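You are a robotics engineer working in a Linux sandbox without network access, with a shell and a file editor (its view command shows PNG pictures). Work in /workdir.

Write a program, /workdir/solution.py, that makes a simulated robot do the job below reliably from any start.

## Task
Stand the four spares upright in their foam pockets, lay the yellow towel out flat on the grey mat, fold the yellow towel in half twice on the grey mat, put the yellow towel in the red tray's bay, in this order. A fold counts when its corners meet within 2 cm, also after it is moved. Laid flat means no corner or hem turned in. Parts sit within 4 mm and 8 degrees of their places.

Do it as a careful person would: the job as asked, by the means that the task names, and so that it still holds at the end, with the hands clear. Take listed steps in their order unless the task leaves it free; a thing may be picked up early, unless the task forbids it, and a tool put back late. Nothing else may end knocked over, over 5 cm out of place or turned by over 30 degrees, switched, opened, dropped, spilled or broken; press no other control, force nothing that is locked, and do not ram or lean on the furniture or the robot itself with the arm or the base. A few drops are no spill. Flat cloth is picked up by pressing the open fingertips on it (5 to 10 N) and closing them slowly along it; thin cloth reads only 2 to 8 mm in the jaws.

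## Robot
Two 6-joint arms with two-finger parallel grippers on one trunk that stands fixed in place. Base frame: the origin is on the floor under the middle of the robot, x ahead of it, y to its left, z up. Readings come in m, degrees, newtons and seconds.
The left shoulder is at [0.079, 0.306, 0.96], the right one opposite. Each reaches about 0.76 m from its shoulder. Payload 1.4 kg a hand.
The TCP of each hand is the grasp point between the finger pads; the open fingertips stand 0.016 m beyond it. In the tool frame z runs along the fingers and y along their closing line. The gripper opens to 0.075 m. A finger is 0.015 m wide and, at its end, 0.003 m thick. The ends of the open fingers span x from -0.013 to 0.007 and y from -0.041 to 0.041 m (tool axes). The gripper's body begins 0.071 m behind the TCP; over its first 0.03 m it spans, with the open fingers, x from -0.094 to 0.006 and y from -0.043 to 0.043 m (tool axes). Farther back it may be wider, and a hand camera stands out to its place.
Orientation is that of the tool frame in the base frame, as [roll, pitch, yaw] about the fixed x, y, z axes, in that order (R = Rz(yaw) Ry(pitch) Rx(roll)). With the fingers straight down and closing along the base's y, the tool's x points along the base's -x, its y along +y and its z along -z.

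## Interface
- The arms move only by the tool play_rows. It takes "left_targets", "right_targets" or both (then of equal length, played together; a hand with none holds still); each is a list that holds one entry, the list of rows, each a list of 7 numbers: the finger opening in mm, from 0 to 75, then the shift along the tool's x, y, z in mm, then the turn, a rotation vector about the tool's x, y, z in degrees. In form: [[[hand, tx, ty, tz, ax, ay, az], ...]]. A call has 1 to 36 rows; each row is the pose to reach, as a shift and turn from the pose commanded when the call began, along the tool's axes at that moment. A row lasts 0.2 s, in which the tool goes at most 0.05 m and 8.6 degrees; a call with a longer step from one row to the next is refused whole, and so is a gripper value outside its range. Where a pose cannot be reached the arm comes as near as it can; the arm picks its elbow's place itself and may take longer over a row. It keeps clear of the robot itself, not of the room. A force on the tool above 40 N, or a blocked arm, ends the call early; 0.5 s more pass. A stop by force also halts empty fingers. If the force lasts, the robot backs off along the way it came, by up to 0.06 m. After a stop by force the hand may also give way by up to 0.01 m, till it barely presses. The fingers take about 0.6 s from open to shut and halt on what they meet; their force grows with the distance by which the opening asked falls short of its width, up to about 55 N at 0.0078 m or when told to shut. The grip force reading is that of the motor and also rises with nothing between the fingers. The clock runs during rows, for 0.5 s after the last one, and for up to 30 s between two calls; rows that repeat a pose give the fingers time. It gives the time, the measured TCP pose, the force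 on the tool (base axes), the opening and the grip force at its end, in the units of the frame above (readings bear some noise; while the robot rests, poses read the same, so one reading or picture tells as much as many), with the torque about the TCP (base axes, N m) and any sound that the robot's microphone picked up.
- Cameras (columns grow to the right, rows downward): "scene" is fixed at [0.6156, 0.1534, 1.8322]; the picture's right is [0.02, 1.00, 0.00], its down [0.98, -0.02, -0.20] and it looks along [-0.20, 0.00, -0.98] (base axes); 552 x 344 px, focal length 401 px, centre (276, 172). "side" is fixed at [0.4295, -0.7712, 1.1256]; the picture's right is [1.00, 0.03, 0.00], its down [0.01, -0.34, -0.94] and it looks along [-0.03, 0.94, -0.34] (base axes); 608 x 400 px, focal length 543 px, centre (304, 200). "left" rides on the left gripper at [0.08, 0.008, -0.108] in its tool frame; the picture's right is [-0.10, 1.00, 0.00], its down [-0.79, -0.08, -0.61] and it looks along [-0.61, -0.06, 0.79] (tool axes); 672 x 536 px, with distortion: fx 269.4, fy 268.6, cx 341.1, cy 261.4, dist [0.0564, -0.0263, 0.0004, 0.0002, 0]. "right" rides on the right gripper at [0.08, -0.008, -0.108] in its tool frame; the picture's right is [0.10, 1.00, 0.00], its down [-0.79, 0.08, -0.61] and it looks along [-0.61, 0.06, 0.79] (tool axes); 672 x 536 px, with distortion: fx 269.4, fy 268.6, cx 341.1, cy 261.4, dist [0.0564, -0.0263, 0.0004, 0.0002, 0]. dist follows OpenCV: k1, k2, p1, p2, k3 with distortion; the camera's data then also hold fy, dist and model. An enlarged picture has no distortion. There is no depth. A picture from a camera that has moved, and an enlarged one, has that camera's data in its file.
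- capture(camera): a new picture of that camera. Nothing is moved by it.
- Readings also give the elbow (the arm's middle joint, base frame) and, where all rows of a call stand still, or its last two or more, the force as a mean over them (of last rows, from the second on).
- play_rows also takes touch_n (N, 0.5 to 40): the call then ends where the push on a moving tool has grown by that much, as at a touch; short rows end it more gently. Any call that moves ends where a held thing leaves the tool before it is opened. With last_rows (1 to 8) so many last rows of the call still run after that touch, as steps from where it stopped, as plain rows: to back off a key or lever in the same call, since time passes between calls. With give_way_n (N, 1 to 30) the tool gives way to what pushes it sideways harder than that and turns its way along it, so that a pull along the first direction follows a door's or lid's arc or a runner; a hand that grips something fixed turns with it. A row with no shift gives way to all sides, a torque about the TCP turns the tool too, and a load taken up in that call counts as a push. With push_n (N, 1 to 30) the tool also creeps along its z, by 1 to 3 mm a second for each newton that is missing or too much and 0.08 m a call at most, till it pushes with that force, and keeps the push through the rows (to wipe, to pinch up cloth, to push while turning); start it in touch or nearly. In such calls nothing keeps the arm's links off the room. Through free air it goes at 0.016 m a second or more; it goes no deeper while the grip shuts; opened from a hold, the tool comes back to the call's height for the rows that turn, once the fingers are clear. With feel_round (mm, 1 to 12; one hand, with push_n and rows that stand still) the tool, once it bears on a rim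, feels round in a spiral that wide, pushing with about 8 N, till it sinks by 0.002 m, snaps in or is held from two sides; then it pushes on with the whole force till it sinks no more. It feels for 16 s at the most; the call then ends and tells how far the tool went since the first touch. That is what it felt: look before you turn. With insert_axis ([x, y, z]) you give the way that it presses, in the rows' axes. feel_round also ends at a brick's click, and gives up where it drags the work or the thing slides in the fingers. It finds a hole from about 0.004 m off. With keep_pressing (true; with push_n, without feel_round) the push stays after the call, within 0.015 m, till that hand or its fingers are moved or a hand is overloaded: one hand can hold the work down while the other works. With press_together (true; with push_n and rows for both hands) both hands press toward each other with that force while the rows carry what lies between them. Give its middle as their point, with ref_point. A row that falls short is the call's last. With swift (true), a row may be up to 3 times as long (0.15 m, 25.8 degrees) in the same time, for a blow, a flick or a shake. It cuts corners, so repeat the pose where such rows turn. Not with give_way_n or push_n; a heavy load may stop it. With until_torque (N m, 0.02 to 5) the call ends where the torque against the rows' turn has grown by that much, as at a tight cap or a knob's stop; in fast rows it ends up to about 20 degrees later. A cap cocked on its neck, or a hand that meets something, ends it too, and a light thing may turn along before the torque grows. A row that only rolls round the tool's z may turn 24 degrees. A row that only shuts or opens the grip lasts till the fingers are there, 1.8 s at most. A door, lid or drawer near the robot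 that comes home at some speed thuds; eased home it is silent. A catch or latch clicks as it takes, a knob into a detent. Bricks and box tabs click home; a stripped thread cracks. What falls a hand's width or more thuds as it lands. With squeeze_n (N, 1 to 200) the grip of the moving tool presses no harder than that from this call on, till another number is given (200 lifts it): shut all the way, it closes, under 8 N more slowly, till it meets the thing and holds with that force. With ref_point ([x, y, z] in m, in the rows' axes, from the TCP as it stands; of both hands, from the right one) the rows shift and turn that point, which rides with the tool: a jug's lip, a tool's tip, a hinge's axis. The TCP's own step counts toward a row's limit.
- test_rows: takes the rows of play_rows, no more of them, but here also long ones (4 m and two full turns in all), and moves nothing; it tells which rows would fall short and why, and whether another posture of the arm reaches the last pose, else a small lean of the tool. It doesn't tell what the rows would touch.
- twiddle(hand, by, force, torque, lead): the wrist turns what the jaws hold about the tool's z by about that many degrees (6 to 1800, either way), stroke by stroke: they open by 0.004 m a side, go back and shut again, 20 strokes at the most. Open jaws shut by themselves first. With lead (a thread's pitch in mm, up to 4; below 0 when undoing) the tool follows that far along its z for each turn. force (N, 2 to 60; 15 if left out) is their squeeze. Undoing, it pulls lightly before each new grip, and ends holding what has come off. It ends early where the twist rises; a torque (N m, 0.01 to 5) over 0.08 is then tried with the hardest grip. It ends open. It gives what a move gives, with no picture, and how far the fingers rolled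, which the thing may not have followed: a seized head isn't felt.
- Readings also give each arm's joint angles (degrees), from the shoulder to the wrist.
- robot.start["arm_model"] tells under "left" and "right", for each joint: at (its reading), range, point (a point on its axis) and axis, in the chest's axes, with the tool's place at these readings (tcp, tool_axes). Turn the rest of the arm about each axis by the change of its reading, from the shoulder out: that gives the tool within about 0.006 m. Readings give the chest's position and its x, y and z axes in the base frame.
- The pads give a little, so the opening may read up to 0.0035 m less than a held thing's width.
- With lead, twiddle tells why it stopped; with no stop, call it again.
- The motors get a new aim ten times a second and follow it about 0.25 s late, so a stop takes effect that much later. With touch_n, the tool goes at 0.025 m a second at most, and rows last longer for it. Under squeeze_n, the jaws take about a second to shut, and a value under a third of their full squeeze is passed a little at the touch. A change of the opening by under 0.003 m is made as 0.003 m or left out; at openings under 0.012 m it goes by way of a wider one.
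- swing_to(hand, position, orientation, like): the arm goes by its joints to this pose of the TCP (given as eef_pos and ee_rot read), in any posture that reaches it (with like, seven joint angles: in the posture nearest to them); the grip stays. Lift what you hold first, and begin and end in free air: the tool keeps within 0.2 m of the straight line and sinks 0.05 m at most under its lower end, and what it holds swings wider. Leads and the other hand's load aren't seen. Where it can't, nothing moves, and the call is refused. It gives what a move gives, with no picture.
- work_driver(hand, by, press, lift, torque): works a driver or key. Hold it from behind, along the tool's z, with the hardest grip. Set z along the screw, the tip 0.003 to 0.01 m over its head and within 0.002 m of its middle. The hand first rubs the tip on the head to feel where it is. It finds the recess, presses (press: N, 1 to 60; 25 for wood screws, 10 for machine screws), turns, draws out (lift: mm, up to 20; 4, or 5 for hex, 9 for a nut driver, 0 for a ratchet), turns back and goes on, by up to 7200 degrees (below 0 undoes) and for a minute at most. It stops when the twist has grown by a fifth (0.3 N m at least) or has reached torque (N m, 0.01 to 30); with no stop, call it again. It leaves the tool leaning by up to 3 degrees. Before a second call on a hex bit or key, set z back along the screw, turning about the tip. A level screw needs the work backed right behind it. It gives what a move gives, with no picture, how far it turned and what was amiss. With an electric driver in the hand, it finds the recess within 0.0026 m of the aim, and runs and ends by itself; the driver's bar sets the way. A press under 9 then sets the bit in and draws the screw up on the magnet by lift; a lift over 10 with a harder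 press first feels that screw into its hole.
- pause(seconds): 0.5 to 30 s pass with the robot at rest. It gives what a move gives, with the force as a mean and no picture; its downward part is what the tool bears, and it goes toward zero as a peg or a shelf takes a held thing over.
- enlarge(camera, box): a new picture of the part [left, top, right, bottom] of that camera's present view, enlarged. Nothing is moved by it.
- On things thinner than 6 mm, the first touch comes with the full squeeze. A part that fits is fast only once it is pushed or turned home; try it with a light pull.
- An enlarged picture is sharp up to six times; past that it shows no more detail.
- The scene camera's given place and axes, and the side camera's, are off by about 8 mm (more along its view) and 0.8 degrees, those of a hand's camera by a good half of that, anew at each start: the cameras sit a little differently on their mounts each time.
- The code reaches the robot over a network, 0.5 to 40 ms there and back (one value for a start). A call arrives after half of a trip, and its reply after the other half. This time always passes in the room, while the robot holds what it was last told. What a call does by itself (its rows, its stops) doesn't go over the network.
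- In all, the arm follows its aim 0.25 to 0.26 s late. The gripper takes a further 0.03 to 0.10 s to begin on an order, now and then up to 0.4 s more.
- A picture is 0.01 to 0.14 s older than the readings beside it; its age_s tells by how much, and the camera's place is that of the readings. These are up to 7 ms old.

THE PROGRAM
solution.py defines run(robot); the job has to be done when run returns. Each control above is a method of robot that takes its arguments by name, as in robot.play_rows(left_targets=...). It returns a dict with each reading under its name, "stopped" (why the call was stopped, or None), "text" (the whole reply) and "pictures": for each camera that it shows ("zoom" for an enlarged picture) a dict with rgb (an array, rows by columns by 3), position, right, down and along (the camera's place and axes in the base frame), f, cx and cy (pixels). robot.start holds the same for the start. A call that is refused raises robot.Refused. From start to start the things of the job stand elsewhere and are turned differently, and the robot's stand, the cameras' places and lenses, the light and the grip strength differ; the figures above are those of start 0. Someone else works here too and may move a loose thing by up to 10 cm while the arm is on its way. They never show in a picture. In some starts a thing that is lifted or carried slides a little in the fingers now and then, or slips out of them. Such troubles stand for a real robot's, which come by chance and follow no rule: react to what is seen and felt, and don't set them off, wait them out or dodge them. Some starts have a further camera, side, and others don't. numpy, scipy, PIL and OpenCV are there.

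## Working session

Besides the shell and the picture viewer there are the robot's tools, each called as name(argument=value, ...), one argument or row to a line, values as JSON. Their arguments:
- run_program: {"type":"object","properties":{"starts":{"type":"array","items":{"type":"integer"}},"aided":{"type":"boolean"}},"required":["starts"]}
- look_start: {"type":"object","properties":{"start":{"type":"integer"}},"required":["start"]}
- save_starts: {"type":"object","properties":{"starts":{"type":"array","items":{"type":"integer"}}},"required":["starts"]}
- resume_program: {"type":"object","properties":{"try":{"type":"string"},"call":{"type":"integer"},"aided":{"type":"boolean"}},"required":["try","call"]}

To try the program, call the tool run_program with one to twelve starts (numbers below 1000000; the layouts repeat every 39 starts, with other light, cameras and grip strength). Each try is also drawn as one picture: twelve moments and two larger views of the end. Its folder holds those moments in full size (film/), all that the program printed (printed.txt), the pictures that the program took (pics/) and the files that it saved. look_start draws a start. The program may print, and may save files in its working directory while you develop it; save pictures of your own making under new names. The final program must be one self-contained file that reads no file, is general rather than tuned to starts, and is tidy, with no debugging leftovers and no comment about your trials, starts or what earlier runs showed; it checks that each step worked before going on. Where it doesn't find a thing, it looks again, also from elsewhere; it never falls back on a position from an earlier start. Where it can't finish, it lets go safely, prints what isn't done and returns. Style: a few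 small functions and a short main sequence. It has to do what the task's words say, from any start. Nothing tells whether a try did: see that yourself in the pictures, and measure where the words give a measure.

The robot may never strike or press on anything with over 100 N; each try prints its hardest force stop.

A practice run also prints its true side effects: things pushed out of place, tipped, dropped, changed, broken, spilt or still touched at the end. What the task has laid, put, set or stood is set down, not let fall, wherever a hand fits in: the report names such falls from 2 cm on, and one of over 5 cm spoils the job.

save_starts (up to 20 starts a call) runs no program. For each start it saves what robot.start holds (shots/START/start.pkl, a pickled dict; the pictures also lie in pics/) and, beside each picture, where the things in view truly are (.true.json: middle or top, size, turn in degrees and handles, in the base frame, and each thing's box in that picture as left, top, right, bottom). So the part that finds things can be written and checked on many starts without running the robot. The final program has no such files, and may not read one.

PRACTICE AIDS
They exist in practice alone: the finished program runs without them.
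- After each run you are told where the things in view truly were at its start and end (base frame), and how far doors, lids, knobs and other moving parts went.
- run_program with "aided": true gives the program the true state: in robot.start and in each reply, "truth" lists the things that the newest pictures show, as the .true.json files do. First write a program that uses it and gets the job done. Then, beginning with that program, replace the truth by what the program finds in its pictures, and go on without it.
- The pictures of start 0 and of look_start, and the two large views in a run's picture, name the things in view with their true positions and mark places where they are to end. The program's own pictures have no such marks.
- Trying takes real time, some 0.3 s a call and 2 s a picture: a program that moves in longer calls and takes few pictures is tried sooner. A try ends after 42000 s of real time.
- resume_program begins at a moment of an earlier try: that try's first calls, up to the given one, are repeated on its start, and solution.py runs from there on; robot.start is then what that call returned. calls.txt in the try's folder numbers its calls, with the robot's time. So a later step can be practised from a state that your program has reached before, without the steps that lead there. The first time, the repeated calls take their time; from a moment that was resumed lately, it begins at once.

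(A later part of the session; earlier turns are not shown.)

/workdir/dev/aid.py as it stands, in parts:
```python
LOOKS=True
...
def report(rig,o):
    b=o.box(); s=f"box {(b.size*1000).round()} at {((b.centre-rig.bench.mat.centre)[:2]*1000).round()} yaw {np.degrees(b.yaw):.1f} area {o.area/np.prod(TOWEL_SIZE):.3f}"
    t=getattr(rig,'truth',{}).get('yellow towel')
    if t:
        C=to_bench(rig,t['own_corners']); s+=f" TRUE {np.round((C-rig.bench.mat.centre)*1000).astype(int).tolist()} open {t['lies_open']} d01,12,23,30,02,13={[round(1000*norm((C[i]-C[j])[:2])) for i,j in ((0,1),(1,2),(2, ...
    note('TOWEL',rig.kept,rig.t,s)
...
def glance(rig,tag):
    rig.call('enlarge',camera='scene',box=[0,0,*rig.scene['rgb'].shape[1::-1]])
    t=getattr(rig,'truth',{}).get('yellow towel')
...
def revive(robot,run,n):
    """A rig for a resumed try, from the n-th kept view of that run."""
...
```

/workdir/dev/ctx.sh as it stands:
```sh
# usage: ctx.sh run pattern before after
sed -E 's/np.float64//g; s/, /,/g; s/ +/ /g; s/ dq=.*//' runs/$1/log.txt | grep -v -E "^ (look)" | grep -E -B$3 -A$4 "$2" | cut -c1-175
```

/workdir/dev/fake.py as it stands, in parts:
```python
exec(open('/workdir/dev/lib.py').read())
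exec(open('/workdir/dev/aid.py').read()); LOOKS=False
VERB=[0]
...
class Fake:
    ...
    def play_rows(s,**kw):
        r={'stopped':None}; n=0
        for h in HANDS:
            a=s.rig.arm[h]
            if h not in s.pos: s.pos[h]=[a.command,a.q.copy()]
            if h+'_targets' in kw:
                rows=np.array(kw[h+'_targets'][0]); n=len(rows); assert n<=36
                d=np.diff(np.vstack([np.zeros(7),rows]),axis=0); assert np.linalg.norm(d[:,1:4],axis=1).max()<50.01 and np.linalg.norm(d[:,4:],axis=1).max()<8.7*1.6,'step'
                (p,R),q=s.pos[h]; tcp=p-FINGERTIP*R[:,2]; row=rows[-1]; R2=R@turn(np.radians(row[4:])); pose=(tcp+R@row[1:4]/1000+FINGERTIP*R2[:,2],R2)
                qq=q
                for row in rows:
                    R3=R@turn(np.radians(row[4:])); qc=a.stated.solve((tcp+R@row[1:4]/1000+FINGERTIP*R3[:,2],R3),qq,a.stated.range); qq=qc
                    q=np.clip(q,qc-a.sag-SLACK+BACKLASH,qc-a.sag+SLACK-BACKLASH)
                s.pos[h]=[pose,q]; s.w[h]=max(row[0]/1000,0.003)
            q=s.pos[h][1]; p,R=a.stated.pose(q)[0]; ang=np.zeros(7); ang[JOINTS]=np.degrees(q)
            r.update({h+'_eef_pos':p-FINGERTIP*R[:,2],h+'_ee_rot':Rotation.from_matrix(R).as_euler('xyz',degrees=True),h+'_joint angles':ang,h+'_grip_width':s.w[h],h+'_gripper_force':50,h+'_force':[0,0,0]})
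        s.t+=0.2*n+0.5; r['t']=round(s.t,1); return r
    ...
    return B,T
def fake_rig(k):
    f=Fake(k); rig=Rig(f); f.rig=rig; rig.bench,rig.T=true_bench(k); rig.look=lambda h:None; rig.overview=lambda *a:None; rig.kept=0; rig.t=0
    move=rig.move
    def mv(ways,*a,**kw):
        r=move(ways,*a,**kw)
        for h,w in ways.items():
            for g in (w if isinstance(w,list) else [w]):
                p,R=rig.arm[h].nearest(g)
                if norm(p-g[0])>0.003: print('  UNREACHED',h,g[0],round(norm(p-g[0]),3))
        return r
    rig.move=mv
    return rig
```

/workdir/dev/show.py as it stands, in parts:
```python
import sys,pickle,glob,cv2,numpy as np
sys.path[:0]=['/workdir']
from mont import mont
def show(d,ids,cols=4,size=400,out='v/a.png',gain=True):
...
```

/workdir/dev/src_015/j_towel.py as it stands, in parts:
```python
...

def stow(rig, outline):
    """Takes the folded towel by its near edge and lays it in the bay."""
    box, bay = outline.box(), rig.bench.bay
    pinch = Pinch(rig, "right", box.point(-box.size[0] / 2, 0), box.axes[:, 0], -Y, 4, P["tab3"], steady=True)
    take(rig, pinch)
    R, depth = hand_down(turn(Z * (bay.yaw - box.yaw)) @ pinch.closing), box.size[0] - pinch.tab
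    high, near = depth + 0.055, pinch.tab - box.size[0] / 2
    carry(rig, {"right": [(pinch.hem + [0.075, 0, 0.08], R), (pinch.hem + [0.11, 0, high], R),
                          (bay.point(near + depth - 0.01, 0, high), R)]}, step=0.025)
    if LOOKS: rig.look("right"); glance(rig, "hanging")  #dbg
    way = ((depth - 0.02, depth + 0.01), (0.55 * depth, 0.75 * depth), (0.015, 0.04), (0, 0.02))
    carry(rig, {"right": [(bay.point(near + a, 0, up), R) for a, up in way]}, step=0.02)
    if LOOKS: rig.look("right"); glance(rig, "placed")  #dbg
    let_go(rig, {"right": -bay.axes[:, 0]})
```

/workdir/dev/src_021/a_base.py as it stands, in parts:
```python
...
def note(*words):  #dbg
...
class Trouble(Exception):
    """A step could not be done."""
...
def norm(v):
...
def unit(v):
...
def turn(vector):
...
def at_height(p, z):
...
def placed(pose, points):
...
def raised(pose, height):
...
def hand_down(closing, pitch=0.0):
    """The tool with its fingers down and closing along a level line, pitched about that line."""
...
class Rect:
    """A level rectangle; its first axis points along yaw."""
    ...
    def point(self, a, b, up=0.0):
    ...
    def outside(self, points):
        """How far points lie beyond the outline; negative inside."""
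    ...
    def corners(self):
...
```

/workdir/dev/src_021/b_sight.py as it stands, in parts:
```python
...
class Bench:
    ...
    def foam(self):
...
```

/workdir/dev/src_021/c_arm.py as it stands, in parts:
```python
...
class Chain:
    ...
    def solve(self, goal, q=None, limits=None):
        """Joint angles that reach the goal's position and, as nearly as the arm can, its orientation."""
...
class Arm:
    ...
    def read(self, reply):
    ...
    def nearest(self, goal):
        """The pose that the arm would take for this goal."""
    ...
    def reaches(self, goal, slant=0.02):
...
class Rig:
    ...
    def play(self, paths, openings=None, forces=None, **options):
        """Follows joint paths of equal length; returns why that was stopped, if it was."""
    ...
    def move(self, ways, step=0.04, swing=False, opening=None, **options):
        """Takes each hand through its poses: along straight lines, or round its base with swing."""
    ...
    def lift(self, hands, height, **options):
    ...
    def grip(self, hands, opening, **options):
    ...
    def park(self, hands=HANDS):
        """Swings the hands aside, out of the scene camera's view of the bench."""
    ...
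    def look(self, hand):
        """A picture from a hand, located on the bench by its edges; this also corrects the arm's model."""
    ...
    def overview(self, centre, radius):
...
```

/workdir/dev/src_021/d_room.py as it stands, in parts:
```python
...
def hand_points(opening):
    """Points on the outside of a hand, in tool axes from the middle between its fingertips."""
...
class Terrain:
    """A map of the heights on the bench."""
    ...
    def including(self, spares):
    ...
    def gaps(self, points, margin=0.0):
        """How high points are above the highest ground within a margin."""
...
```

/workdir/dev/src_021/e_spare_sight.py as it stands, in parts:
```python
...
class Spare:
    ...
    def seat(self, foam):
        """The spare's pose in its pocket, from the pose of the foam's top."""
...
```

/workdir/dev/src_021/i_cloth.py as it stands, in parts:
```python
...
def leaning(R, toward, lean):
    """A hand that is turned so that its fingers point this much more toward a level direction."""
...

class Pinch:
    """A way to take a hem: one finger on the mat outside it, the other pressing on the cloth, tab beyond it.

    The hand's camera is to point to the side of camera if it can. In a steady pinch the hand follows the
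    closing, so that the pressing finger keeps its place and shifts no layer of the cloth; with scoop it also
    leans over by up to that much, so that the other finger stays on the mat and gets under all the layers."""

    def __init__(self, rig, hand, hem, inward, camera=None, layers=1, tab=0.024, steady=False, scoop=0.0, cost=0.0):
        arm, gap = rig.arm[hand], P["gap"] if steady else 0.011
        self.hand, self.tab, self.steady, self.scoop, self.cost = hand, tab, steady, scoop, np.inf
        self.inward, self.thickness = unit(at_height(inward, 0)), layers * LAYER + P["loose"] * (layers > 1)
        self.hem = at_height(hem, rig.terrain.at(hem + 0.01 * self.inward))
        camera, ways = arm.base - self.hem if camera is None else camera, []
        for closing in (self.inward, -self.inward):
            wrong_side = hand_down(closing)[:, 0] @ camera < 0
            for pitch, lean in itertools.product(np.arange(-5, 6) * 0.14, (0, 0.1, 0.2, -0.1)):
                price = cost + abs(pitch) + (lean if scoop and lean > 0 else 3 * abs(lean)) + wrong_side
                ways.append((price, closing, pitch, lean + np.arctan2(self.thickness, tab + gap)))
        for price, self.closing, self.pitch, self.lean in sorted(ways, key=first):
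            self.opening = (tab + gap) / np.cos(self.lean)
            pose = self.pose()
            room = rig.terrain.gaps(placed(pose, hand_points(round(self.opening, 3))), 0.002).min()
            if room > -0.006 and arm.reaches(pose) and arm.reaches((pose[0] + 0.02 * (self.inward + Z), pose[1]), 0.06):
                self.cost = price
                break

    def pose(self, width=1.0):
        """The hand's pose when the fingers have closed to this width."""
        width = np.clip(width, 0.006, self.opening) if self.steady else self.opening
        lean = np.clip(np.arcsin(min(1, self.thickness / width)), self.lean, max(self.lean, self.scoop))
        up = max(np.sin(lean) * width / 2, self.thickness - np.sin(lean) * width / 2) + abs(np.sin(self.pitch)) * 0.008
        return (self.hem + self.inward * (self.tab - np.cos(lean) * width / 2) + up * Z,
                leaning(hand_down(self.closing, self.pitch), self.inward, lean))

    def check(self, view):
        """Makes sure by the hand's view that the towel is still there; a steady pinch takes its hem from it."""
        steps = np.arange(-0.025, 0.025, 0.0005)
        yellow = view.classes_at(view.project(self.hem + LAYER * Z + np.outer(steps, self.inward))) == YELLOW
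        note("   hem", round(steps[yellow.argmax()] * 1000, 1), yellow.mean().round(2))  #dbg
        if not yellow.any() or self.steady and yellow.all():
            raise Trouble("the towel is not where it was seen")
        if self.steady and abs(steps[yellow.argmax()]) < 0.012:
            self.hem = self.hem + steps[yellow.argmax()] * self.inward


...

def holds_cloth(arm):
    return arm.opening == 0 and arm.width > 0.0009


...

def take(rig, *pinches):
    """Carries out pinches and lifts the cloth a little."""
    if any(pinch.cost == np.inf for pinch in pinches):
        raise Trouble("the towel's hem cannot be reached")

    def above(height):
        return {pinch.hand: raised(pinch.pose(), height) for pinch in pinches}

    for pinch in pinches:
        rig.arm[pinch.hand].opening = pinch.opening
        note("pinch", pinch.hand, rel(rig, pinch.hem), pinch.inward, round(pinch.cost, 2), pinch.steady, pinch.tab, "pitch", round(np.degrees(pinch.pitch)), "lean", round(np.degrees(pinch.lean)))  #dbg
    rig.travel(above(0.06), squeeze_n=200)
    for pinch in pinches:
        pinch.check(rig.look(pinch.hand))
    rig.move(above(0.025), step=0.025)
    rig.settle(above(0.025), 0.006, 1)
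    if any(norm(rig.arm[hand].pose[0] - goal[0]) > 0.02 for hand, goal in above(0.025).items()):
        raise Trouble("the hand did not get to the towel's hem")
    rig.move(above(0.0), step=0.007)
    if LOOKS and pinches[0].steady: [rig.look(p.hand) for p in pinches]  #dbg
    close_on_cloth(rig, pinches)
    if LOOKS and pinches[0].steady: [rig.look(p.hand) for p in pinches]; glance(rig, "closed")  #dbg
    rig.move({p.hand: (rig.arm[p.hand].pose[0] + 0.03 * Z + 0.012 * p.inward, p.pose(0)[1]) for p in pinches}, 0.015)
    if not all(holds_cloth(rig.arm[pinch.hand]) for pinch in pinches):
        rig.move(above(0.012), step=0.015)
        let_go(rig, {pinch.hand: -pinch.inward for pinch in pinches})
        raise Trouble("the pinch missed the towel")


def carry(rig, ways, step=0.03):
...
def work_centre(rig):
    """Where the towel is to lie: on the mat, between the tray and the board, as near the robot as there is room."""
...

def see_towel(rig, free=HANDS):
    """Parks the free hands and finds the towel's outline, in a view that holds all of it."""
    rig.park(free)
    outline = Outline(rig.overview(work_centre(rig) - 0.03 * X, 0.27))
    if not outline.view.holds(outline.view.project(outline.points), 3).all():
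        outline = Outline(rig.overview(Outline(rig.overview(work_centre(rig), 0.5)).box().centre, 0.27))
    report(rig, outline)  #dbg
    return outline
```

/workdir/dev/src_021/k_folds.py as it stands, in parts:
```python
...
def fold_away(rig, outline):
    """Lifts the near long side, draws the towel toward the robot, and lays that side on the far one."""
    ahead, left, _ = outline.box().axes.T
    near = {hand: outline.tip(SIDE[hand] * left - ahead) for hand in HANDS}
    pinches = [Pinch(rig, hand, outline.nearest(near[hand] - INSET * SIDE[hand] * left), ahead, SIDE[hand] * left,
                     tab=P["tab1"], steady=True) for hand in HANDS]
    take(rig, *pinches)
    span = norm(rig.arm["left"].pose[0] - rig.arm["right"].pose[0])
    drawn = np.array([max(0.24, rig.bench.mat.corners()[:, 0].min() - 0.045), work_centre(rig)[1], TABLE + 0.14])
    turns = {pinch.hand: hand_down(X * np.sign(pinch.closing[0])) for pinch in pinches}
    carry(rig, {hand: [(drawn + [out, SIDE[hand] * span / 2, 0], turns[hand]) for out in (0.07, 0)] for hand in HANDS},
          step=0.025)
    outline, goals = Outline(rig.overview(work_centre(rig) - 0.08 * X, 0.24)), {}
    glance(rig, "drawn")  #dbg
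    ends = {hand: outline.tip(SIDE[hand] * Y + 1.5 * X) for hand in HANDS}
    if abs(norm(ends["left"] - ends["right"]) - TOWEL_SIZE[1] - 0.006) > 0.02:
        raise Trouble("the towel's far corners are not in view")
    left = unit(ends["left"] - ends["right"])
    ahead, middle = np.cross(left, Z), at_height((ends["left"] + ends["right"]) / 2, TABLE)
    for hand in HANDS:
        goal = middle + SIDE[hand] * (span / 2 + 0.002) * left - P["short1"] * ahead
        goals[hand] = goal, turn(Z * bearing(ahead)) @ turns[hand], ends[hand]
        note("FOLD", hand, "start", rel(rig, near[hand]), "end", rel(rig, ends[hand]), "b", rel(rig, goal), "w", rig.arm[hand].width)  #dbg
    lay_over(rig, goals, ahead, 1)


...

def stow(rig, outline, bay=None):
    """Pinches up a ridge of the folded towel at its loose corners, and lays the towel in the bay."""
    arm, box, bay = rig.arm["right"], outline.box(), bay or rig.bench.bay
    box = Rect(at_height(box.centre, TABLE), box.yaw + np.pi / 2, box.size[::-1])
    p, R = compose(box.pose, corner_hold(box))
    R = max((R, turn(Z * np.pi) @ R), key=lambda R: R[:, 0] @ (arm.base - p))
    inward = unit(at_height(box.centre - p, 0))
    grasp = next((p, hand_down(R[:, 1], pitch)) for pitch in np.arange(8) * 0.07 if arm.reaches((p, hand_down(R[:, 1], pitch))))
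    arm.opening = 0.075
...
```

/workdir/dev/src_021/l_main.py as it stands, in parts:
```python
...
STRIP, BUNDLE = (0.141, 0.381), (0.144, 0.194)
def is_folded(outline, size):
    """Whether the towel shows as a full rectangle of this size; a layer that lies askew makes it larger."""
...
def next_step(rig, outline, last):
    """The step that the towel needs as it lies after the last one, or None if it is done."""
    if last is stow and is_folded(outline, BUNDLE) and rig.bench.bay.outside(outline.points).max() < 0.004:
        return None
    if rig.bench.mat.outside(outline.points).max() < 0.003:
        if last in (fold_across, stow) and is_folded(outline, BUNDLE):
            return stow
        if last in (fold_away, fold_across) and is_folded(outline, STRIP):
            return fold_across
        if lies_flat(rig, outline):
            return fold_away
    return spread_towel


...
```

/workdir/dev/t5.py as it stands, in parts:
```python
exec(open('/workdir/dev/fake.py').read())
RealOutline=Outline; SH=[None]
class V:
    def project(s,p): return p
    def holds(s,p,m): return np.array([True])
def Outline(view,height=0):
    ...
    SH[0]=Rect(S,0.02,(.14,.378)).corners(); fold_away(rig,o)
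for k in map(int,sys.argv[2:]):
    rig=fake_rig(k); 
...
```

```bash
cd /workdir; python - <<'EOF'
import re
s=open('src/i_cloth.py').read()
old=s[s.index('class Pinch:'):s.index('    def check(self, view):')]
new='''class Pinch:
    """A way to take a hem: one finger on the mat outside it, the other pressing on the cloth, tab beyond it.

    The hand's camera is to point to the side of camera if it can. In a steady pinch the hand follows the
    closing, so that the pressing finger keeps its place; on several layers it also leans over as it closes,
    so that the other finger stays on the mat and gets under them all."""

    def __init__(self, rig, hand, hem, inward, camera=None, layers=1, tab=0.024, steady=False, cost=0.0):
        arm, gap = rig.arm[hand], P["gap"] if steady else 0.011
        self.hand, self.layers, self.tab, self.steady, self.cost = hand, layers, tab, steady, np.inf
        self.inward, self.thickness = unit(at_height(inward, 0)), layers * LAYER + P["loose"] * (layers > 1)
        self.hem = at_height(hem, rig.terrain.at(hem + 0.01 * self.inward))
        camera, ways = arm.base - self.hem if camera is None else camera, []
        for closing in (self.inward, -self.inward):
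            wrong_side = hand_down(closing)[:, 0] @ camera < 0
            for pitch, lean in itertools.product(np.arange(-5, 6) * 0.14, (0, 0.1, 0.2, -0.1)[:4 - (layers > 1)]):
                price = cost + abs(pitch) + 3 * abs(lean) + wrong_side
                ways.append((price, closing, pitch, lean + np.arctan2(self.thickness, tab + gap)))
        for price, self.closing, self.pitch, self.lean in sorted(ways, key=first):
            self.opening = (tab + gap) / np.cos(self.lean)
            pose = self.pose()
            room = rig.terrain.gaps(placed(pose, hand_points(round(self.opening, 3))), 0.002).min()
            if room > -0.006 and arm.reaches(pose) and arm.reaches((pose[0] + 0.02 * (self.inward + Z), pose[1]), 0.06):
                self.cost = price
                break

    def pose(self, width=1.0):
        """The hand's pose when the fingers have closed to this width."""
        width = np.clip(width, max(0.006, self.thickness), self.opening) if self.steady else self.opening
        lean = max(self.lean, min(np.arcsin(self.thickness / width), P["scoop"] * (self.layers > 1)))
        up = max(np.sin(lean) * width / 2, self.thickness - np.sin(lean) * width / 2) + abs(np.sin(self.pitch)) * 0.008
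        return (self.hem + self.inward * (self.tab - np.cos(lean) * width / 2) + up * Z,
                leaning(hand_down(self.closing, self.pitch), self.inward, lean))

'''
s=s.replace(old,new)
old=s[s.index('def holds_cloth(arm):'):s.index('def take(rig')]
new='''def holds_cloth(arm, layers=1):
    return arm.opening == 0 and arm.width > {1: 0.0009, 2: 0.003, 4: 0.0076}[layers]


def check_hold(rig, hands):
    if not all(holds_cloth(rig.arm[hand]) for hand in hands):
        raise Trouble("the towel is not in the fingers")


def close_on_cloth(rig, pinches):
    """Presses the open fingers down and closes them slowly, with a push for the finger that rubs on the mat."""
    steps = int((max(pinch.opening for pinch in pinches) - 0.014) / 0.004) + 1
    press = np.r_[0.5, 0.85, 0.9, 0.9, np.linspace(0.9, 1.1, steps + 4)] * P["press"]
    push = np.r_[0, 0, 0, 0, [P["push"]] * (steps + 4)]
    paths, openings, forces = {}, {}, {}
    for pinch in pinches:
        arm = rig.arm[pinch.hand]
        lower = min(0, (arm.pose[0] - pinch.pose()[0])[2]) - 0.0015
        widths = np.r_[[pinch.opening] * 4, np.linspace(pinch.opening, 0.014, steps + 1), 0, 0, 0]
        paths[pinch.hand] = [arm.true.solve(raised(pinch.pose(w), lower), arm.q, arm.true.safe) for w in widths]
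        openings[pinch.hand] = widths
        forces[pinch.hand] = np.outer(push * (pinch.layers > 1), pinch.inward) - np.outer(press, Z)
    rig.play(paths, openings, forces)
    rig.grip(list(paths), 0.0, squeeze_n=200)


def undo(rig, pinch):
    """Opens a pinch the way it was closed, so that the cloth lies down where it is, and lifts the hand."""
    arm, widths = rig.arm[pinch.hand], np.linspace(0.014, pinch.opening + 0.004, 8)
    rig.move({pinch.hand: raised(pinch.pose(0), P["undo"])}, step=0.012)
    if LOOKS: rig.look(pinch.hand); glance(rig, "placed")  #dbg
    path = [arm.true.solve(raised(pinch.pose(w), P["undo"]), arm.q, arm.true.safe) for w in widths]
    rig.play({pinch.hand: path}, {pinch.hand: widths})
    if LOOKS: rig.look(pinch.hand); glance(rig, "opened")  #dbg
    rig.lift([pinch.hand], 0.055, step=0.02)


'''
s=s.replace(old,new)
s=s.replace('''    if not all(holds_cloth(rig.arm[pinch.hand]) for pinch in pinches):
        rig.move(above(0.012), step=0.015)
''','''    note("   held", [(rig.arm[p.hand].width, rig.arm[p.hand].squeeze) for p in pinches])  #dbg
    if pinches[0].layers > 1 and not holds_cloth(rig.arm[pinches[0].hand], pinches[0].layers):
        undo(rig, pinches[0])
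        raise Trouble("the pinch missed a layer of the towel")
    if not all(holds_cloth(rig.arm[pinch.hand]) for pinch in pinches):
        rig.move(above(0.012), step=0.015)
''')
open('src/i_cloth.py','w').write(s)

s=open('src/k_folds.py').read()
s=s.replace('''- P["short1"] * ahead''','''- P["short1"][hand] * ahead''')
old=s[s.index('def stow(rig'):]
new='''def stow(rig, outline):
    """Takes the folded towel by its four loose corners, hangs it over the bay and lays it in."""
    box, bay = outline.box(), rig.bench.bay
    ahead, left, _ = box.axes.T
    hem = outline.nearest(outline.tip(left - ahead) - P["inset3"] * left)
    pinch = Pinch(rig, "right", hem, ahead, -left, layers=4, tab=P["tab3"], steady=True)
    take(rig, pinch)
    length = at_height(box.point(box.size[0] / 2, 0) - pinch.pose(0)[0], 0)

    def arc(points):
        p, R = pinch.pose(0)
        return {"right": [(p + along * length + up * norm(length) * Z, R) for along, up in points]}

    carry(rig, arc(P["lifting"]), step=0.025)
    spin = turn(Z * (bay.yaw - box.yaw))
    pinch.hem = bay.point(P["goal3"], 0) + spin @ at_height(pinch.hem - box.centre, 0)
    pinch.inward, pinch.closing, length = spin @ pinch.inward, spin @ pinch.closing, spin @ length
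    carry(rig, arc(P["laying"][:1]), step=0.025)
    if LOOKS: rig.look("right"); glance(rig, "hanging")  #dbg
    carry(rig, arc(P["laying"][1:]), step=0.02)
    undo(rig, pinch)
    if LOOKS: rig.look("right"); glance(rig, "left")  #dbg
'''
s=s.replace(old,new)
open('src/k_folds.py','w').write(s)

s=open('dev/aid.py').read()
i=s.index('P=dict('); j=s.index("TN={")
s=s[:i]+'''P=dict(gap=.007,press=7.0,push=3.0,scoop=.44,loose=.001,tab1=.018,short1={'left':.004,'right':.011},reach1=.235,arch1=((.2,.5),(.5,.48),(.78,.3),(.93,.15)),lean1=.5,end1=.011,
  inset2=.018,tab2=.023,short2=.009,aside2=0.0,reach2=.33,arch2=((.2,.3),(.5,.5),(.75,.38),(.93,.14)),lean2=.95,end2=.019,
  inset3=.022,tab3=.040,undo=.005,goal3=0.008,lifting=((.2,.36),(.45,.8),(.55,1.38)),laying=((.95,1.38),(.95,1.05),(.85,.88),(.5,.58),(.1,.24),(0,.12)),pat=.024,patn=4.0,under=.012,excess=.022,fill=.86)
'''+s[j:]
open('dev/aid.py','w').write(s)

s=open('src/l_main.py').read()
s=s.replace('''        if last in (fold_across, stow) and is_folded(outline, BUNDLE):
            return stow
''','''        if last in (fold_across, turn_bundle, stow) and is_folded(outline, BUNDLE):
            return stow if outline.box().size[0] > outline.box().size[1] else turn_bundle
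''')
open('src/l_main.py','w').write(s)

s=open('src/i_cloth.py').read()
old=s[s.index('def see_towel'):]
new='''def see_towel(rig, free=HANDS, centre=None):
    """Parks the free hands and finds the towel's outline, in a view that holds all of it."""
    rig.park(free)
    view = rig.overview(work_centre(rig) - 0.03 * X if centre is None else centre, 0.27)
    outline = Outline(view) if np.mean(view.classes == YELLOW) > 0.01 else None
    if not outline or not view.holds(view.project(outline.points), 3).all():
        outline = Outline(rig.overview(Outline(rig.overview(work_centre(rig), 0.55)).box().centre, 0.27))
    report(rig, outline)  #dbg
    return outline
'''
s=s.replace(old,new).replace('def see_towel(rig, free=HANDS, centre=None):','def see_towel(rig, free=HANDS):').replace(" - 0.03 * X if centre is None else centre, 0.27)"," - 0.03 * X, 0.27)")
open('src/i_cloth.py','w').write(s)
EOF
python dev/t5.py 3 16 17 14 2>&1 | cut -c1-200 | tail -50
cat > solution.py <<'EOF'
import glob, traceback
for _f in sorted(glob.glob('/workdir/src/[a-z]_*.py'))+['/workdir/dev/aid.py']: exec(compile(open(_f).read(),_f,'exec'))
def run(robot):
    rig=revive(robot,'021_start16',61); note('WALL',time.ctime(),P)
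    try:
        o=see_towel(rig); note('STEP stow'); stow(rig,o); o=see_towel(rig); is_folded(o,BUNDLE); note('STOW outside',rig.bench.bay.outside(o.points).max())
    except Exception: note('END',traceback.format_exc())
    note('END',rig.t,time.ctime())
EOF
```

```text
===== 16 [0.44  0.185] [0.4375 0.2    0.735 ]
Traceback (most recent call last):
  File "/workdir/dev/t5.py", line 46, in <module>
    SH[0]=shape; low[0]=0; f(rig,see_towel(rig)); a=rig.arm; print('   end tilt',[np.degrees(np.arcsin(a[h].pose[1][:2,2])).round() for h in HANDS])
                                 ~~~~~~~~~^^^^^
  File "/workdir/src/i_cloth.py", line 185, in see_towel
    outline = Outline(view) if np.mean(view.classes == YELLOW) > 0.01 else None
                                       ^^^^^^^^^^^^
AttributeError: 'NoneType' object has no attribute 'classes'
```

```bash
cd /workdir; python - <<'EOF'
s=open('dev/fake.py').read()
s=s.replace("rig.overview=lambda *a:None","rig.overview=lambda *a:FV()").replace("def fake_rig(k):","class FV:\n    classes=np.full((4,4),YELLOW)\n    def project(s,p): return p\n    def holds(s,p,m): return np.array([True])\ndef fake_rig(k):").replace("s.w[h]=max(row[0]/1000,0.003)","s.w[h]=max(row[0]/1000,0.008)")
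open('dev/fake.py','w').write(s)
EOF
python dev/t5.py 3 16 17 14 2>&1 | cut -c1-200 | tail -50
```

```text
===== 16 [0.44  0.185] [0.4375 0.2    0.735 ]
TOWEL 0 4.3 box [140. 378.] at [-70.  15.] yaw 1.1 area 0.520
pinch left [-14, -173, 0] [-0.02    0.9998  0.    ] 0.0 True 0.023 pitch 0 lean 13
  COLLIDES left [0.421  0.0516 0.7256] -0.012
FOLD left start [4, -173, 3] end [-4, 205, 3] b [-22, 196, 0] w 0.008
   end tilt [array([  9., -47.]), array([-0., -0.])]
TOWEL 0 32.2 box [140. 190.] at [-70. 109.] yaw 1.1 area 0.261
   end tilt [array([ 0., -0.]), array([-0., -0.])]
TOWEL 0 50.5 box [190. 140.] at [ -73. -105.] yaw 1.1 area 0.261
pinch right [-169, -59, 0] [0.9998 0.02   0.    ] 0.0 True 0.04 pitch 0 lean 15
   end tilt [array([ 0., -0.]), array([15.,  0.])]
time 81.3
===== 17 [0.54  0.085] [0.4725 0.1    0.735 ]
TOWEL 0 3.3 box [140. 378.] at [-140.   15.] yaw 1.1 area 0.520
pinch left [-84, -173, 0] [-0.02    0.9998  0.    ] 0.56 True 0.023 pitch 32 lean 13
  COLLIDES left [ 0.4355 -0.0364  0.7144] -0.027
FOLD left start [-66, -173, 3] end [-74, 205, 3] b [-92, 196, 0] w 0.008
   end tilt [array([  2., -54.]), array([ 0., -0.])]
TOWEL 0 32.4 box [140. 190.] at [-140.  109.] yaw 1.1 area 0.261
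   end tilt [array([-0.,  0.]), array([ 0., -0.])]
TOWEL 0 51.5 box [190. 140.] at [-113. -105.] yaw 1.1 area 0.261
pinch right [-209, -59, 0] [0.9998 0.02   0.    ] 0.0 True 0.04 pitch 0 lean 15
   end tilt [array([ 0., -0.]), array([15.,  0.])]
time 81.3
===== 14 [0.39  0.235] [0.4375 0.25   0.735 ]
TOWEL 0 4.3 box [140. 378.] at [-20.  15.] yaw 1.1 area 0.520
pinch left [36, -173, 0] [-0.02    0.9998  0.    ] 0.0 True 0.023 pitch 0 lean 13
  COLLIDES left [0.4242 0.0972 0.726 ] -0.012
FOLD left start [54, -173, 3] end [46, 205, 3] b [28, 196, 0] w 0.008
   end tilt [array([ 13., -42.]), array([0., 0.])]
TOWEL 0 30.8 box [140. 190.] at [-20. 109.] yaw 1.1 area 0.261
   end tilt [array([ 1., -0.]), array([0., 0.])]
TOWEL 0 48.1 box [190. 140.] at [ -23. -105.] yaw 1.1 area 0.261
pinch right [-119, -59, 0] [0.9998 0.02   0.    ] 0.14 True 0.04 pitch 8 lean 15
  COLLIDES right [0.3093 0.157  0.7249] -0.014
   end tilt [array([ 0., -0.]), array([15.,  8.])]
time 78.7
```

resume_program(
  try="021_start16",
  call=153,
  aided=true,
)

```text
start 16: the program ran to its end; ended at 259 s after 33 calls; force stops 0; side effects: none; picture: runs/023_start16/film.png
truly, at the start (base frame, m): small solder reel middle [0.497, 0.517, 0.761], turned -17.0 degrees; flux jar middle [0.349, 0.554, 0.757], turned 129.0 degrees; crimp box middle [0.318, 0.459, 0.76], turned -91.0 degrees; white run capacitor middle [0.551, 0.46, 0.772], turned -41.0 degrees; yellow towel middle [0.376, 0.171, 0.758], its own corners [[0.392, 0.258, 0.738], [0.449, 0.165, 0.739], [0.412, 0.021, 0.738], [0.428, 0.234, 0.765]], 26% lying open; grey mat top [0.44, 0.185, 0.735], turned -90.0 degrees; red tray's bay top [0.457, -0.145, 0.739], turned -90.0 degrees; red call-out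 tray middle [0.415, -0.145, 0.75], turned -90.0 degrees; narrow spares board middle [0.394, 0.477, 0.739], turned -88.0 degrees
truly, at the end (base frame, m): small solder reel middle [0.497, 0.517, 0.761], turned -17.0 degrees; flux jar middle [0.349, 0.554, 0.757], turned 129.0 degrees; crimp box middle [0.318, 0.459, 0.76], turned -91.0 degrees; white run capacitor middle [0.551, 0.46, 0.772], turned -41.0 degrees; yellow towel middle [0.464, -0.149, 0.752], its own corners [[0.385, -0.078, 0.761], [0.38, -0.082, 0.753], [0.386, -0.084, 0.746], [0.39, -0.079, 0.743]], 26% lying open; grey mat top [0.44, 0.185, 0.735], turned -90.0 degrees; red tray's bay top [0.457, -0.145, 0.739], turned -90.0 degrees; red call-out tray middle [0.415, -0.145, 0.75], turned -90.0 degrees; narrow spares board middle [0.394, 0.477, 0.739], turned -88.0 degrees; insulating tape middle [0.65, -0.54, 0.969], turned 0.0 degrees
```

```bash
cd /workdir; grep -v "^   look" runs/023_start16/log.txt | cut -c1-230 | sed 's/np.float64//g' | tail -n +3; python dev/show.py 3 520 023_start16:63,64,65,66,67,68,69,70,72
```

```text
TOWEL 62 219.7 box [191. 141.] at [-55. -85.] yaw -1.0 area 0.254 TRUE [[-136, -14, 19], [-151, -18, 14], [-149, -26, 9], [-144, -15, 6]] open 0.27 d01,12,23,30,02,13=[16, 8, 12, 8, 18, 8]
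STEP stow
pinch right [-148, -40, 0] [ 0.9999 -0.0169  0.    ] 0.0 True 0.04 pitch 0 lean 15
   t=226.4 right p=[0.2951 0.1608 0.8057] e=[0.  2.1 4.2] r=[ 0.8 -0.1  0.5] tilt=16 F=[-3.  -7.1  0. ] w=0.0485 g=0.1 dq=[ 0.  -1.2  1.3 -1.  -0.2 -0.4]
   view 63 right
   hem -0.5 0.51
   t=227.8 right p=[0.2921 0.1523 0.7551] e=[ -2.5  -6.4 -11.4] r=[-1.4  0.8 -0.3] tilt=15 F=[ 0.1 -1.1  1.2] w=0.0485 g=0.0 dq=[-0.1  0.9  0.9 -0.2 -0.3  0.2]
   t=229.2 right p=[0.2962 0.1616 0.7695] e=[1.6 2.9 3. ] r=[ 0.5 -0.2 -0.2] tilt=16 F=[-0.1 -1.6 -2.1] w=0.0485 g=0.1 dq=[-0.   0.4 -1.6  0.6  0.1  0.1]
   t=231.1 right p=[0.2948 0.1613 0.7464] e=[0.2 2.6 4.9] r=[ 0.5 -0.3  0.1] tilt=16 F=[ 0.4 -0.7  3.4] w=0.0485 g=0.2 dq=[ 0.1 -0.5 -0.2  0.1  0.1  0. ]
   view 64 right
   t=235.2 right p=[0.3172 0.1624 0.7456] e=[4.9 4.  1.8] r=[ 0.8 -0.9 -0.1] tilt=26 F=[-4.1 -6.2  7.5] w=0.0085 g=52.3 dq=[-0.2  0.3 -0.9 -0.6  0.6 -0.2]
   grip 235.9 [(0.0085, 52.6)] None
   view 65 right
GLANCE closed 235.9 [[-112, -7, 29], [-116, -18, 23], [-112, -26, 15], [-112, -17, 12]] {'right': ([-109, -36, 12], 0.0085)}
   t=237.8 right p=[0.3263 0.1637 0.7768] e=[-3.6  0.3 -0.2] r=[ 0.4  0.5 -0.2] tilt=25 F=[-3.2 -7.6  0.2] w=0.0081 g=51.4 dq=[ 0.2 -0.6  1.  -0.4 -0.6  0.5]
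   held [(0.0081, 51.4)]
   t=240.9 right p=[0.398  0.1324 0.9733] e=[ 0.3 -0.9  4.5] r=[ 0.2  0.4 -0.2] tilt=32 F=[ 1.   2.3 -1. ] w=0.0081 g=51.8 dq=[-0.2  1.5 -4.3  2.8 -0.4  0.2]
   t=244.2 right p=[ 0.5412 -0.1284  0.972 ] e=[-0.   0.  -0.8] r=[ 0.5  0.  -0.2] tilt=25 F=[-5.7 -2.3 -1.8] w=0.0081 g=50.6 dq=[-0.1 -0.2  0.4 -0.4 -0.3  0.3]
   view 66 right
GLANCE hanging 244.2 [[104, -294, 255], [101, -306, 249], [105, -314, 241], [105, -304, 238]] {'right': ([111, -323, 239], 0.0081)}
   t=248.6 right p=[ 0.3943 -0.0897  0.7683] e=[ 1.7 -0.7 -0.4] r=[-0.2 -0.1 -0.3] tilt=25 F=[0.9 0.3 1.4] w=0.0081 g=50.6 dq=[-0.2  0.3 -0.4  0.2  0.2  0.1]
   t=249.9 right p=[ 0.3933 -0.0882  0.7566] e=[0.7 0.8 2.4] r=[ 0.5 -0.6 -0.4] tilt=26 F=[ 0.3 -0.9  4.3] w=0.0081 g=50.9 dq=[ 0.1 -0.5  0.3 -0.5  0.2  0.5]
   view 67 right
GLANCE placed 249.9 [[-38, -260, 37], [-40, -272, 31], [-37, -280, 24], [-36, -270, 21]] {'right': ([-32, -286, 22], 0.0081)}
   t=252.2 right p=[ 0.38   -0.0856  0.7509] e=[5.1 3.5 0.4] r=[ 0.4 -1.4  0.1] tilt=17 F=[-2.2 -2.4  2.2] w=0.0529 g=0.3 dq=[ 0.2  0.2 -0.1 -1.4  0.7 -0. ]
   view 68 right
GLANCE opened 252.2 [[-47, -261, 28], [-55, -266, 21], [-51, -269, 12], [-47, -265, 8]] {}
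   t=253.8 right p=[ 0.3781 -0.0856  0.8059] e=[-0.3  0.3  0.6] r=[-0.   0.2  0.2] tilt=15 F=[-1.5  0.  -2.3] w=0.0529 g=0.2 dq=[-0.  -0.  -0.2  0.4 -0.2 -0.2]
   view 69 right
GLANCE left 253.8 [[-53, -263, 26], [-58, -267, 18], [-52, -269, 11], [-48, -264, 8]] {}
   t=258.5 right p=[ 0.2717 -0.3583  0.9777] e=[-0.9 -1.6 -2.3] r=[0.2 0.7 0.4] tilt=1 F=[-3.   1.3 -2. ] w=0.0529 g=0.0 dq=[-0.3  0.6  0.1  0.   0.  -0.7]
   view 70 zoom
   view 71 zoom
   view 72 zoom
TOWEL 72 258.5 box [190. 150.] at [  33. -338.] yaw -7.0 area 0.265 TRUE [[-53, -263, 26], [-58, -267, 18], [-52, -269, 11], [-48, -264, 8]] open 0.26 d01,12,23,30,02,13=[6, 6, 6, 5, 6, 10]
folded? [ 5.9 -3.6] 0.944
STOW outside -0.01786121426009432
END 258.5 Wed Dec 30 23:28:19 2026
```

View /workdir/v/a.png

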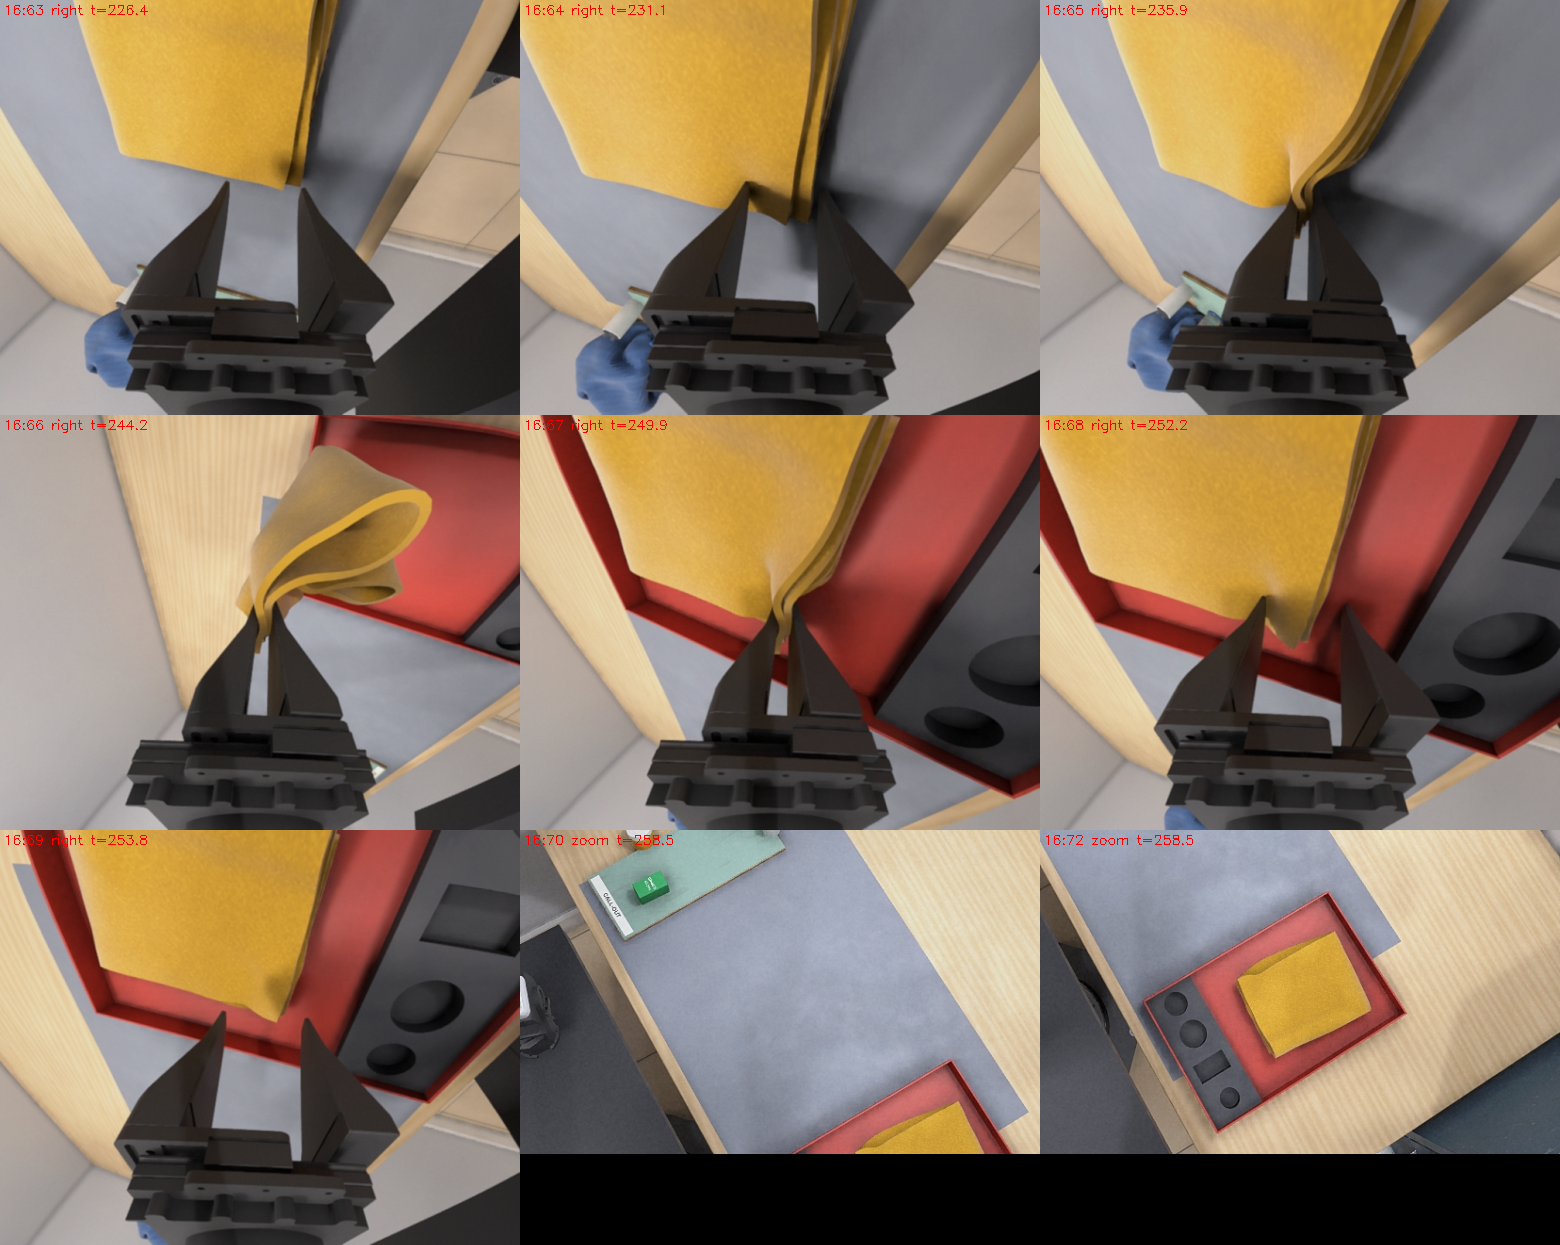

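```bash
cd /workdir; python - <<'EOF'
s=open('src/i_cloth.py').read()
s=s.replace('''        self.hem = at_height(hem, rig.terrain.at(hem + 0.01 * self.inward))
''','''        self.hem, self.scoop = at_height(hem, rig.terrain.at(hem + 0.01 * self.inward)), P["scoop"] * (layers > 1)
''').replace('''min(np.arcsin(self.thickness / width), P["scoop"] * (self.layers > 1)))''','''min(np.arcsin(self.thickness / width), self.scoop))''')
open('src/i_cloth.py','w').write(s)
s=open('src/k_folds.py').read()
s=s.replace('''    carry(rig, arc(P["laying"][1:]), step=0.02)
    undo(rig, pinch)
''','''    carry(rig, arc(P["laying"][1:]), step=0.02)
    pinch.scoop = P["lean3"]
    undo(rig, pinch)
''')
open('src/k_folds.py','w').write(s)
s=open('dev/aid.py').read().replace("undo=.005,","undo=.005,lean3=.78,")
open('dev/aid.py','w').write(s)
EOF
cat > dev/t41.py <<'EOF'
import sys
src=open('/workdir/dev/t5.py').read().split("for k in map(int")[0]; exec(src)
def report(*a): pass
u0=undo
def undo(rig,pinch):
    print([ (s.name,s.pocket,round(placed(s.pose,s.hull)[:,2].max(),3)) for s in rig.spares], 'pitch',pinch.pitch)
    for sc in (.44,.6,.7,.78,.87,.95):
        pinch.scoop=sc; out=[]
        for w in (.008,.014,.02,.025,.035,.052):
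            H=hand_points(w); H=H[H[:,2]<-0.03]; pose=raised(pinch.pose(w),0.005); out.append((round(float(rig.terrain.gaps(placed(pose,H),0.006).min())*1000),rig.arm['right'].reaches(pose)))
        print(sc,out)
for k in map(int,sys.argv[1:]):
    rig=fake_rig(k)
    for sp in rig.spares: sp.pose=sp.seat(rig.bench.foam.pose)
    rig.terrain=Terrain(rig.bench,rig.spares).including(rig.spares); M=rig.bench.mat.centre[:2]
    SH[0]=Rect([max(.27,M[0]-.21)+.097,M[1]-.105,0],0.02,(.19,.14)).corners(); stow(rig,see_towel(rig)); print(rig.t)
EOF
python dev/t41.py 16 14 9 17 2 2>&1 | cut -c1-200
```

```text
pinch right [-169, -59, 0] [0.9998 0.02   0.    ] 0.0 True 0.04 pitch 0 lean 15
[('crimp box', -0.028, np.float64(0.773)), ('flux jar', 0.03, np.float64(0.774)), ('solder reel', 0.084, np.float64(0.775)), ('capacitor', -0.082, np.float64(0.797))] pitch 0.0
0.44 [(39, True), (38, True), (35, True), (33, True), (29, True), (26, True)]
0.6 [(31, True), (29, True), (26, True), (26, True), (29, True), (26, True)]
0.7 [(23, True), (21, True), (17, True), (26, True), (29, True), (26, True)]
0.78 [(16, True), (14, True), (16, True), (26, True), (29, True), (26, True)]
0.87 [(8, True), (5, True), (16, True), (26, True), (29, True), (26, True)]
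0.95 [(1, True), (-2, True), (16, True), (26, True), (29, True), (26, True)]
30.2
pinch right [-119, -59, 0] [0.9998 0.02   0.    ] 0.14 True 0.04 pitch 8 lean 15
[('crimp box', -0.028, np.float64(0.773)), ('flux jar', 0.03, np.float64(0.774)), ('solder reel', 0.084, np.float64(0.775)), ('capacitor', -0.082, np.float64(0.797))] pitch 0.14
0.44 [(39, True), (38, True), (35, True), (33, True), (28, True), (22, True)]
0.6 [(31, True), (29, True), (26, True), (26, True), (28, True), (22, True)]
0.7 [(23, True), (20, True), (17, True), (26, True), (28, True), (22, True)]
0.78 [(16, True), (13, True), (16, True), (26, True), (28, True), (22, True)]
0.87 [(8, True), (6, True), (16, True), (26, True), (28, True), (22, True)]
0.95 [(-24, True), (-24, True), (16, True), (26, True), (28, True), (22, True)]
30.0
pinch right [-119, -59, 0] [0.9998 0.02   0.    ] 0.0 True 0.04 pitch 0 lean 15
[('crimp box', -0.028, np.float64(0.773)), ('flux jar', 0.03, np.float64(0.774)), ('solder reel', 0.084, np.float64(0.775)), ('capacitor', -0.082, np.float64(0.797))] pitch 0.0
0.44 [(39, True), (38, True), (35, True), (33, True), (29, True), (26, True)]
0.6 [(31, True), (29, True), (26, True), (26, True), (29, True), (26, True)]
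0.7 [(23, True), (21, True), (17, True), (26, True), (29, True), (26, True)]
0.78 [(16, True), (14, True), (16, True), (26, True), (29, True), (26, True)]
0.87 [(8, True), (5, True), (16, True), (26, True), (29, True), (26, True)]
0.95 [(1, True), (-2, True), (16, True), (26, True), (29, True), (26, True)]
28.6
pinch right [-209, -59, 0] [0.9998 0.02   0.    ] 0.0 True 0.04 pitch 0 lean 15
[('crimp box', -0.028, np.float64(0.773)), ('flux jar', 0.03, np.float64(0.774)), ('solder reel', 0.084, np.float64(0.775)), ('capacitor', -0.082, np.float64(0.797))] pitch 0.0
0.44 [(39, True), (38, True), (35, True), (33, True), (29, True), (26, True)]
0.6 [(31, True), (29, True), (26, True), (26, True), (29, True), (26, True)]
0.7 [(23, True), (21, True), (17, True), (26, True), (29, True), (26, True)]
0.78 [(16, True), (14, True), (16, True), (26, True), (29, True), (26, True)]
0.87 [(8, True), (5, True), (16, True), (26, True), (29, True), (26, True)]
0.95 [(1, True), (-2, True), (16, True), (26, True), (29, True), (26, True)]
28.2
pinch right [-209, -59, 0] [0.9998 0.02   0.    ] 0.14 True 0.04 pitch 8 lean 15
[('crimp box', -0.028, np.float64(0.773)), ('flux jar', 0.03, np.float64(0.774)), ('solder reel', 0.084, np.float64(0.775)), ('capacitor', -0.082, np.float64(0.797))] pitch 0.14
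0.44 [(39, True), (38, True), (35, True), (33, True), (28, True), (22, True)]
0.6 [(31, True), (29, True), (26, True), (26, True), (28, True), (22, True)]
0.7 [(23, True), (20, True), (17, True), (26, True), (28, True), (22, True)]
0.78 [(16, True), (13, True), (16, True), (26, True), (28, True), (22, True)]
0.87 [(8, True), (6, True), (16, True), (26, True), (28, True), (22, True)]
0.95 [(1, True), (-2, True), (16, True), (26, True), (28, True), (22, True)]
30.4
```

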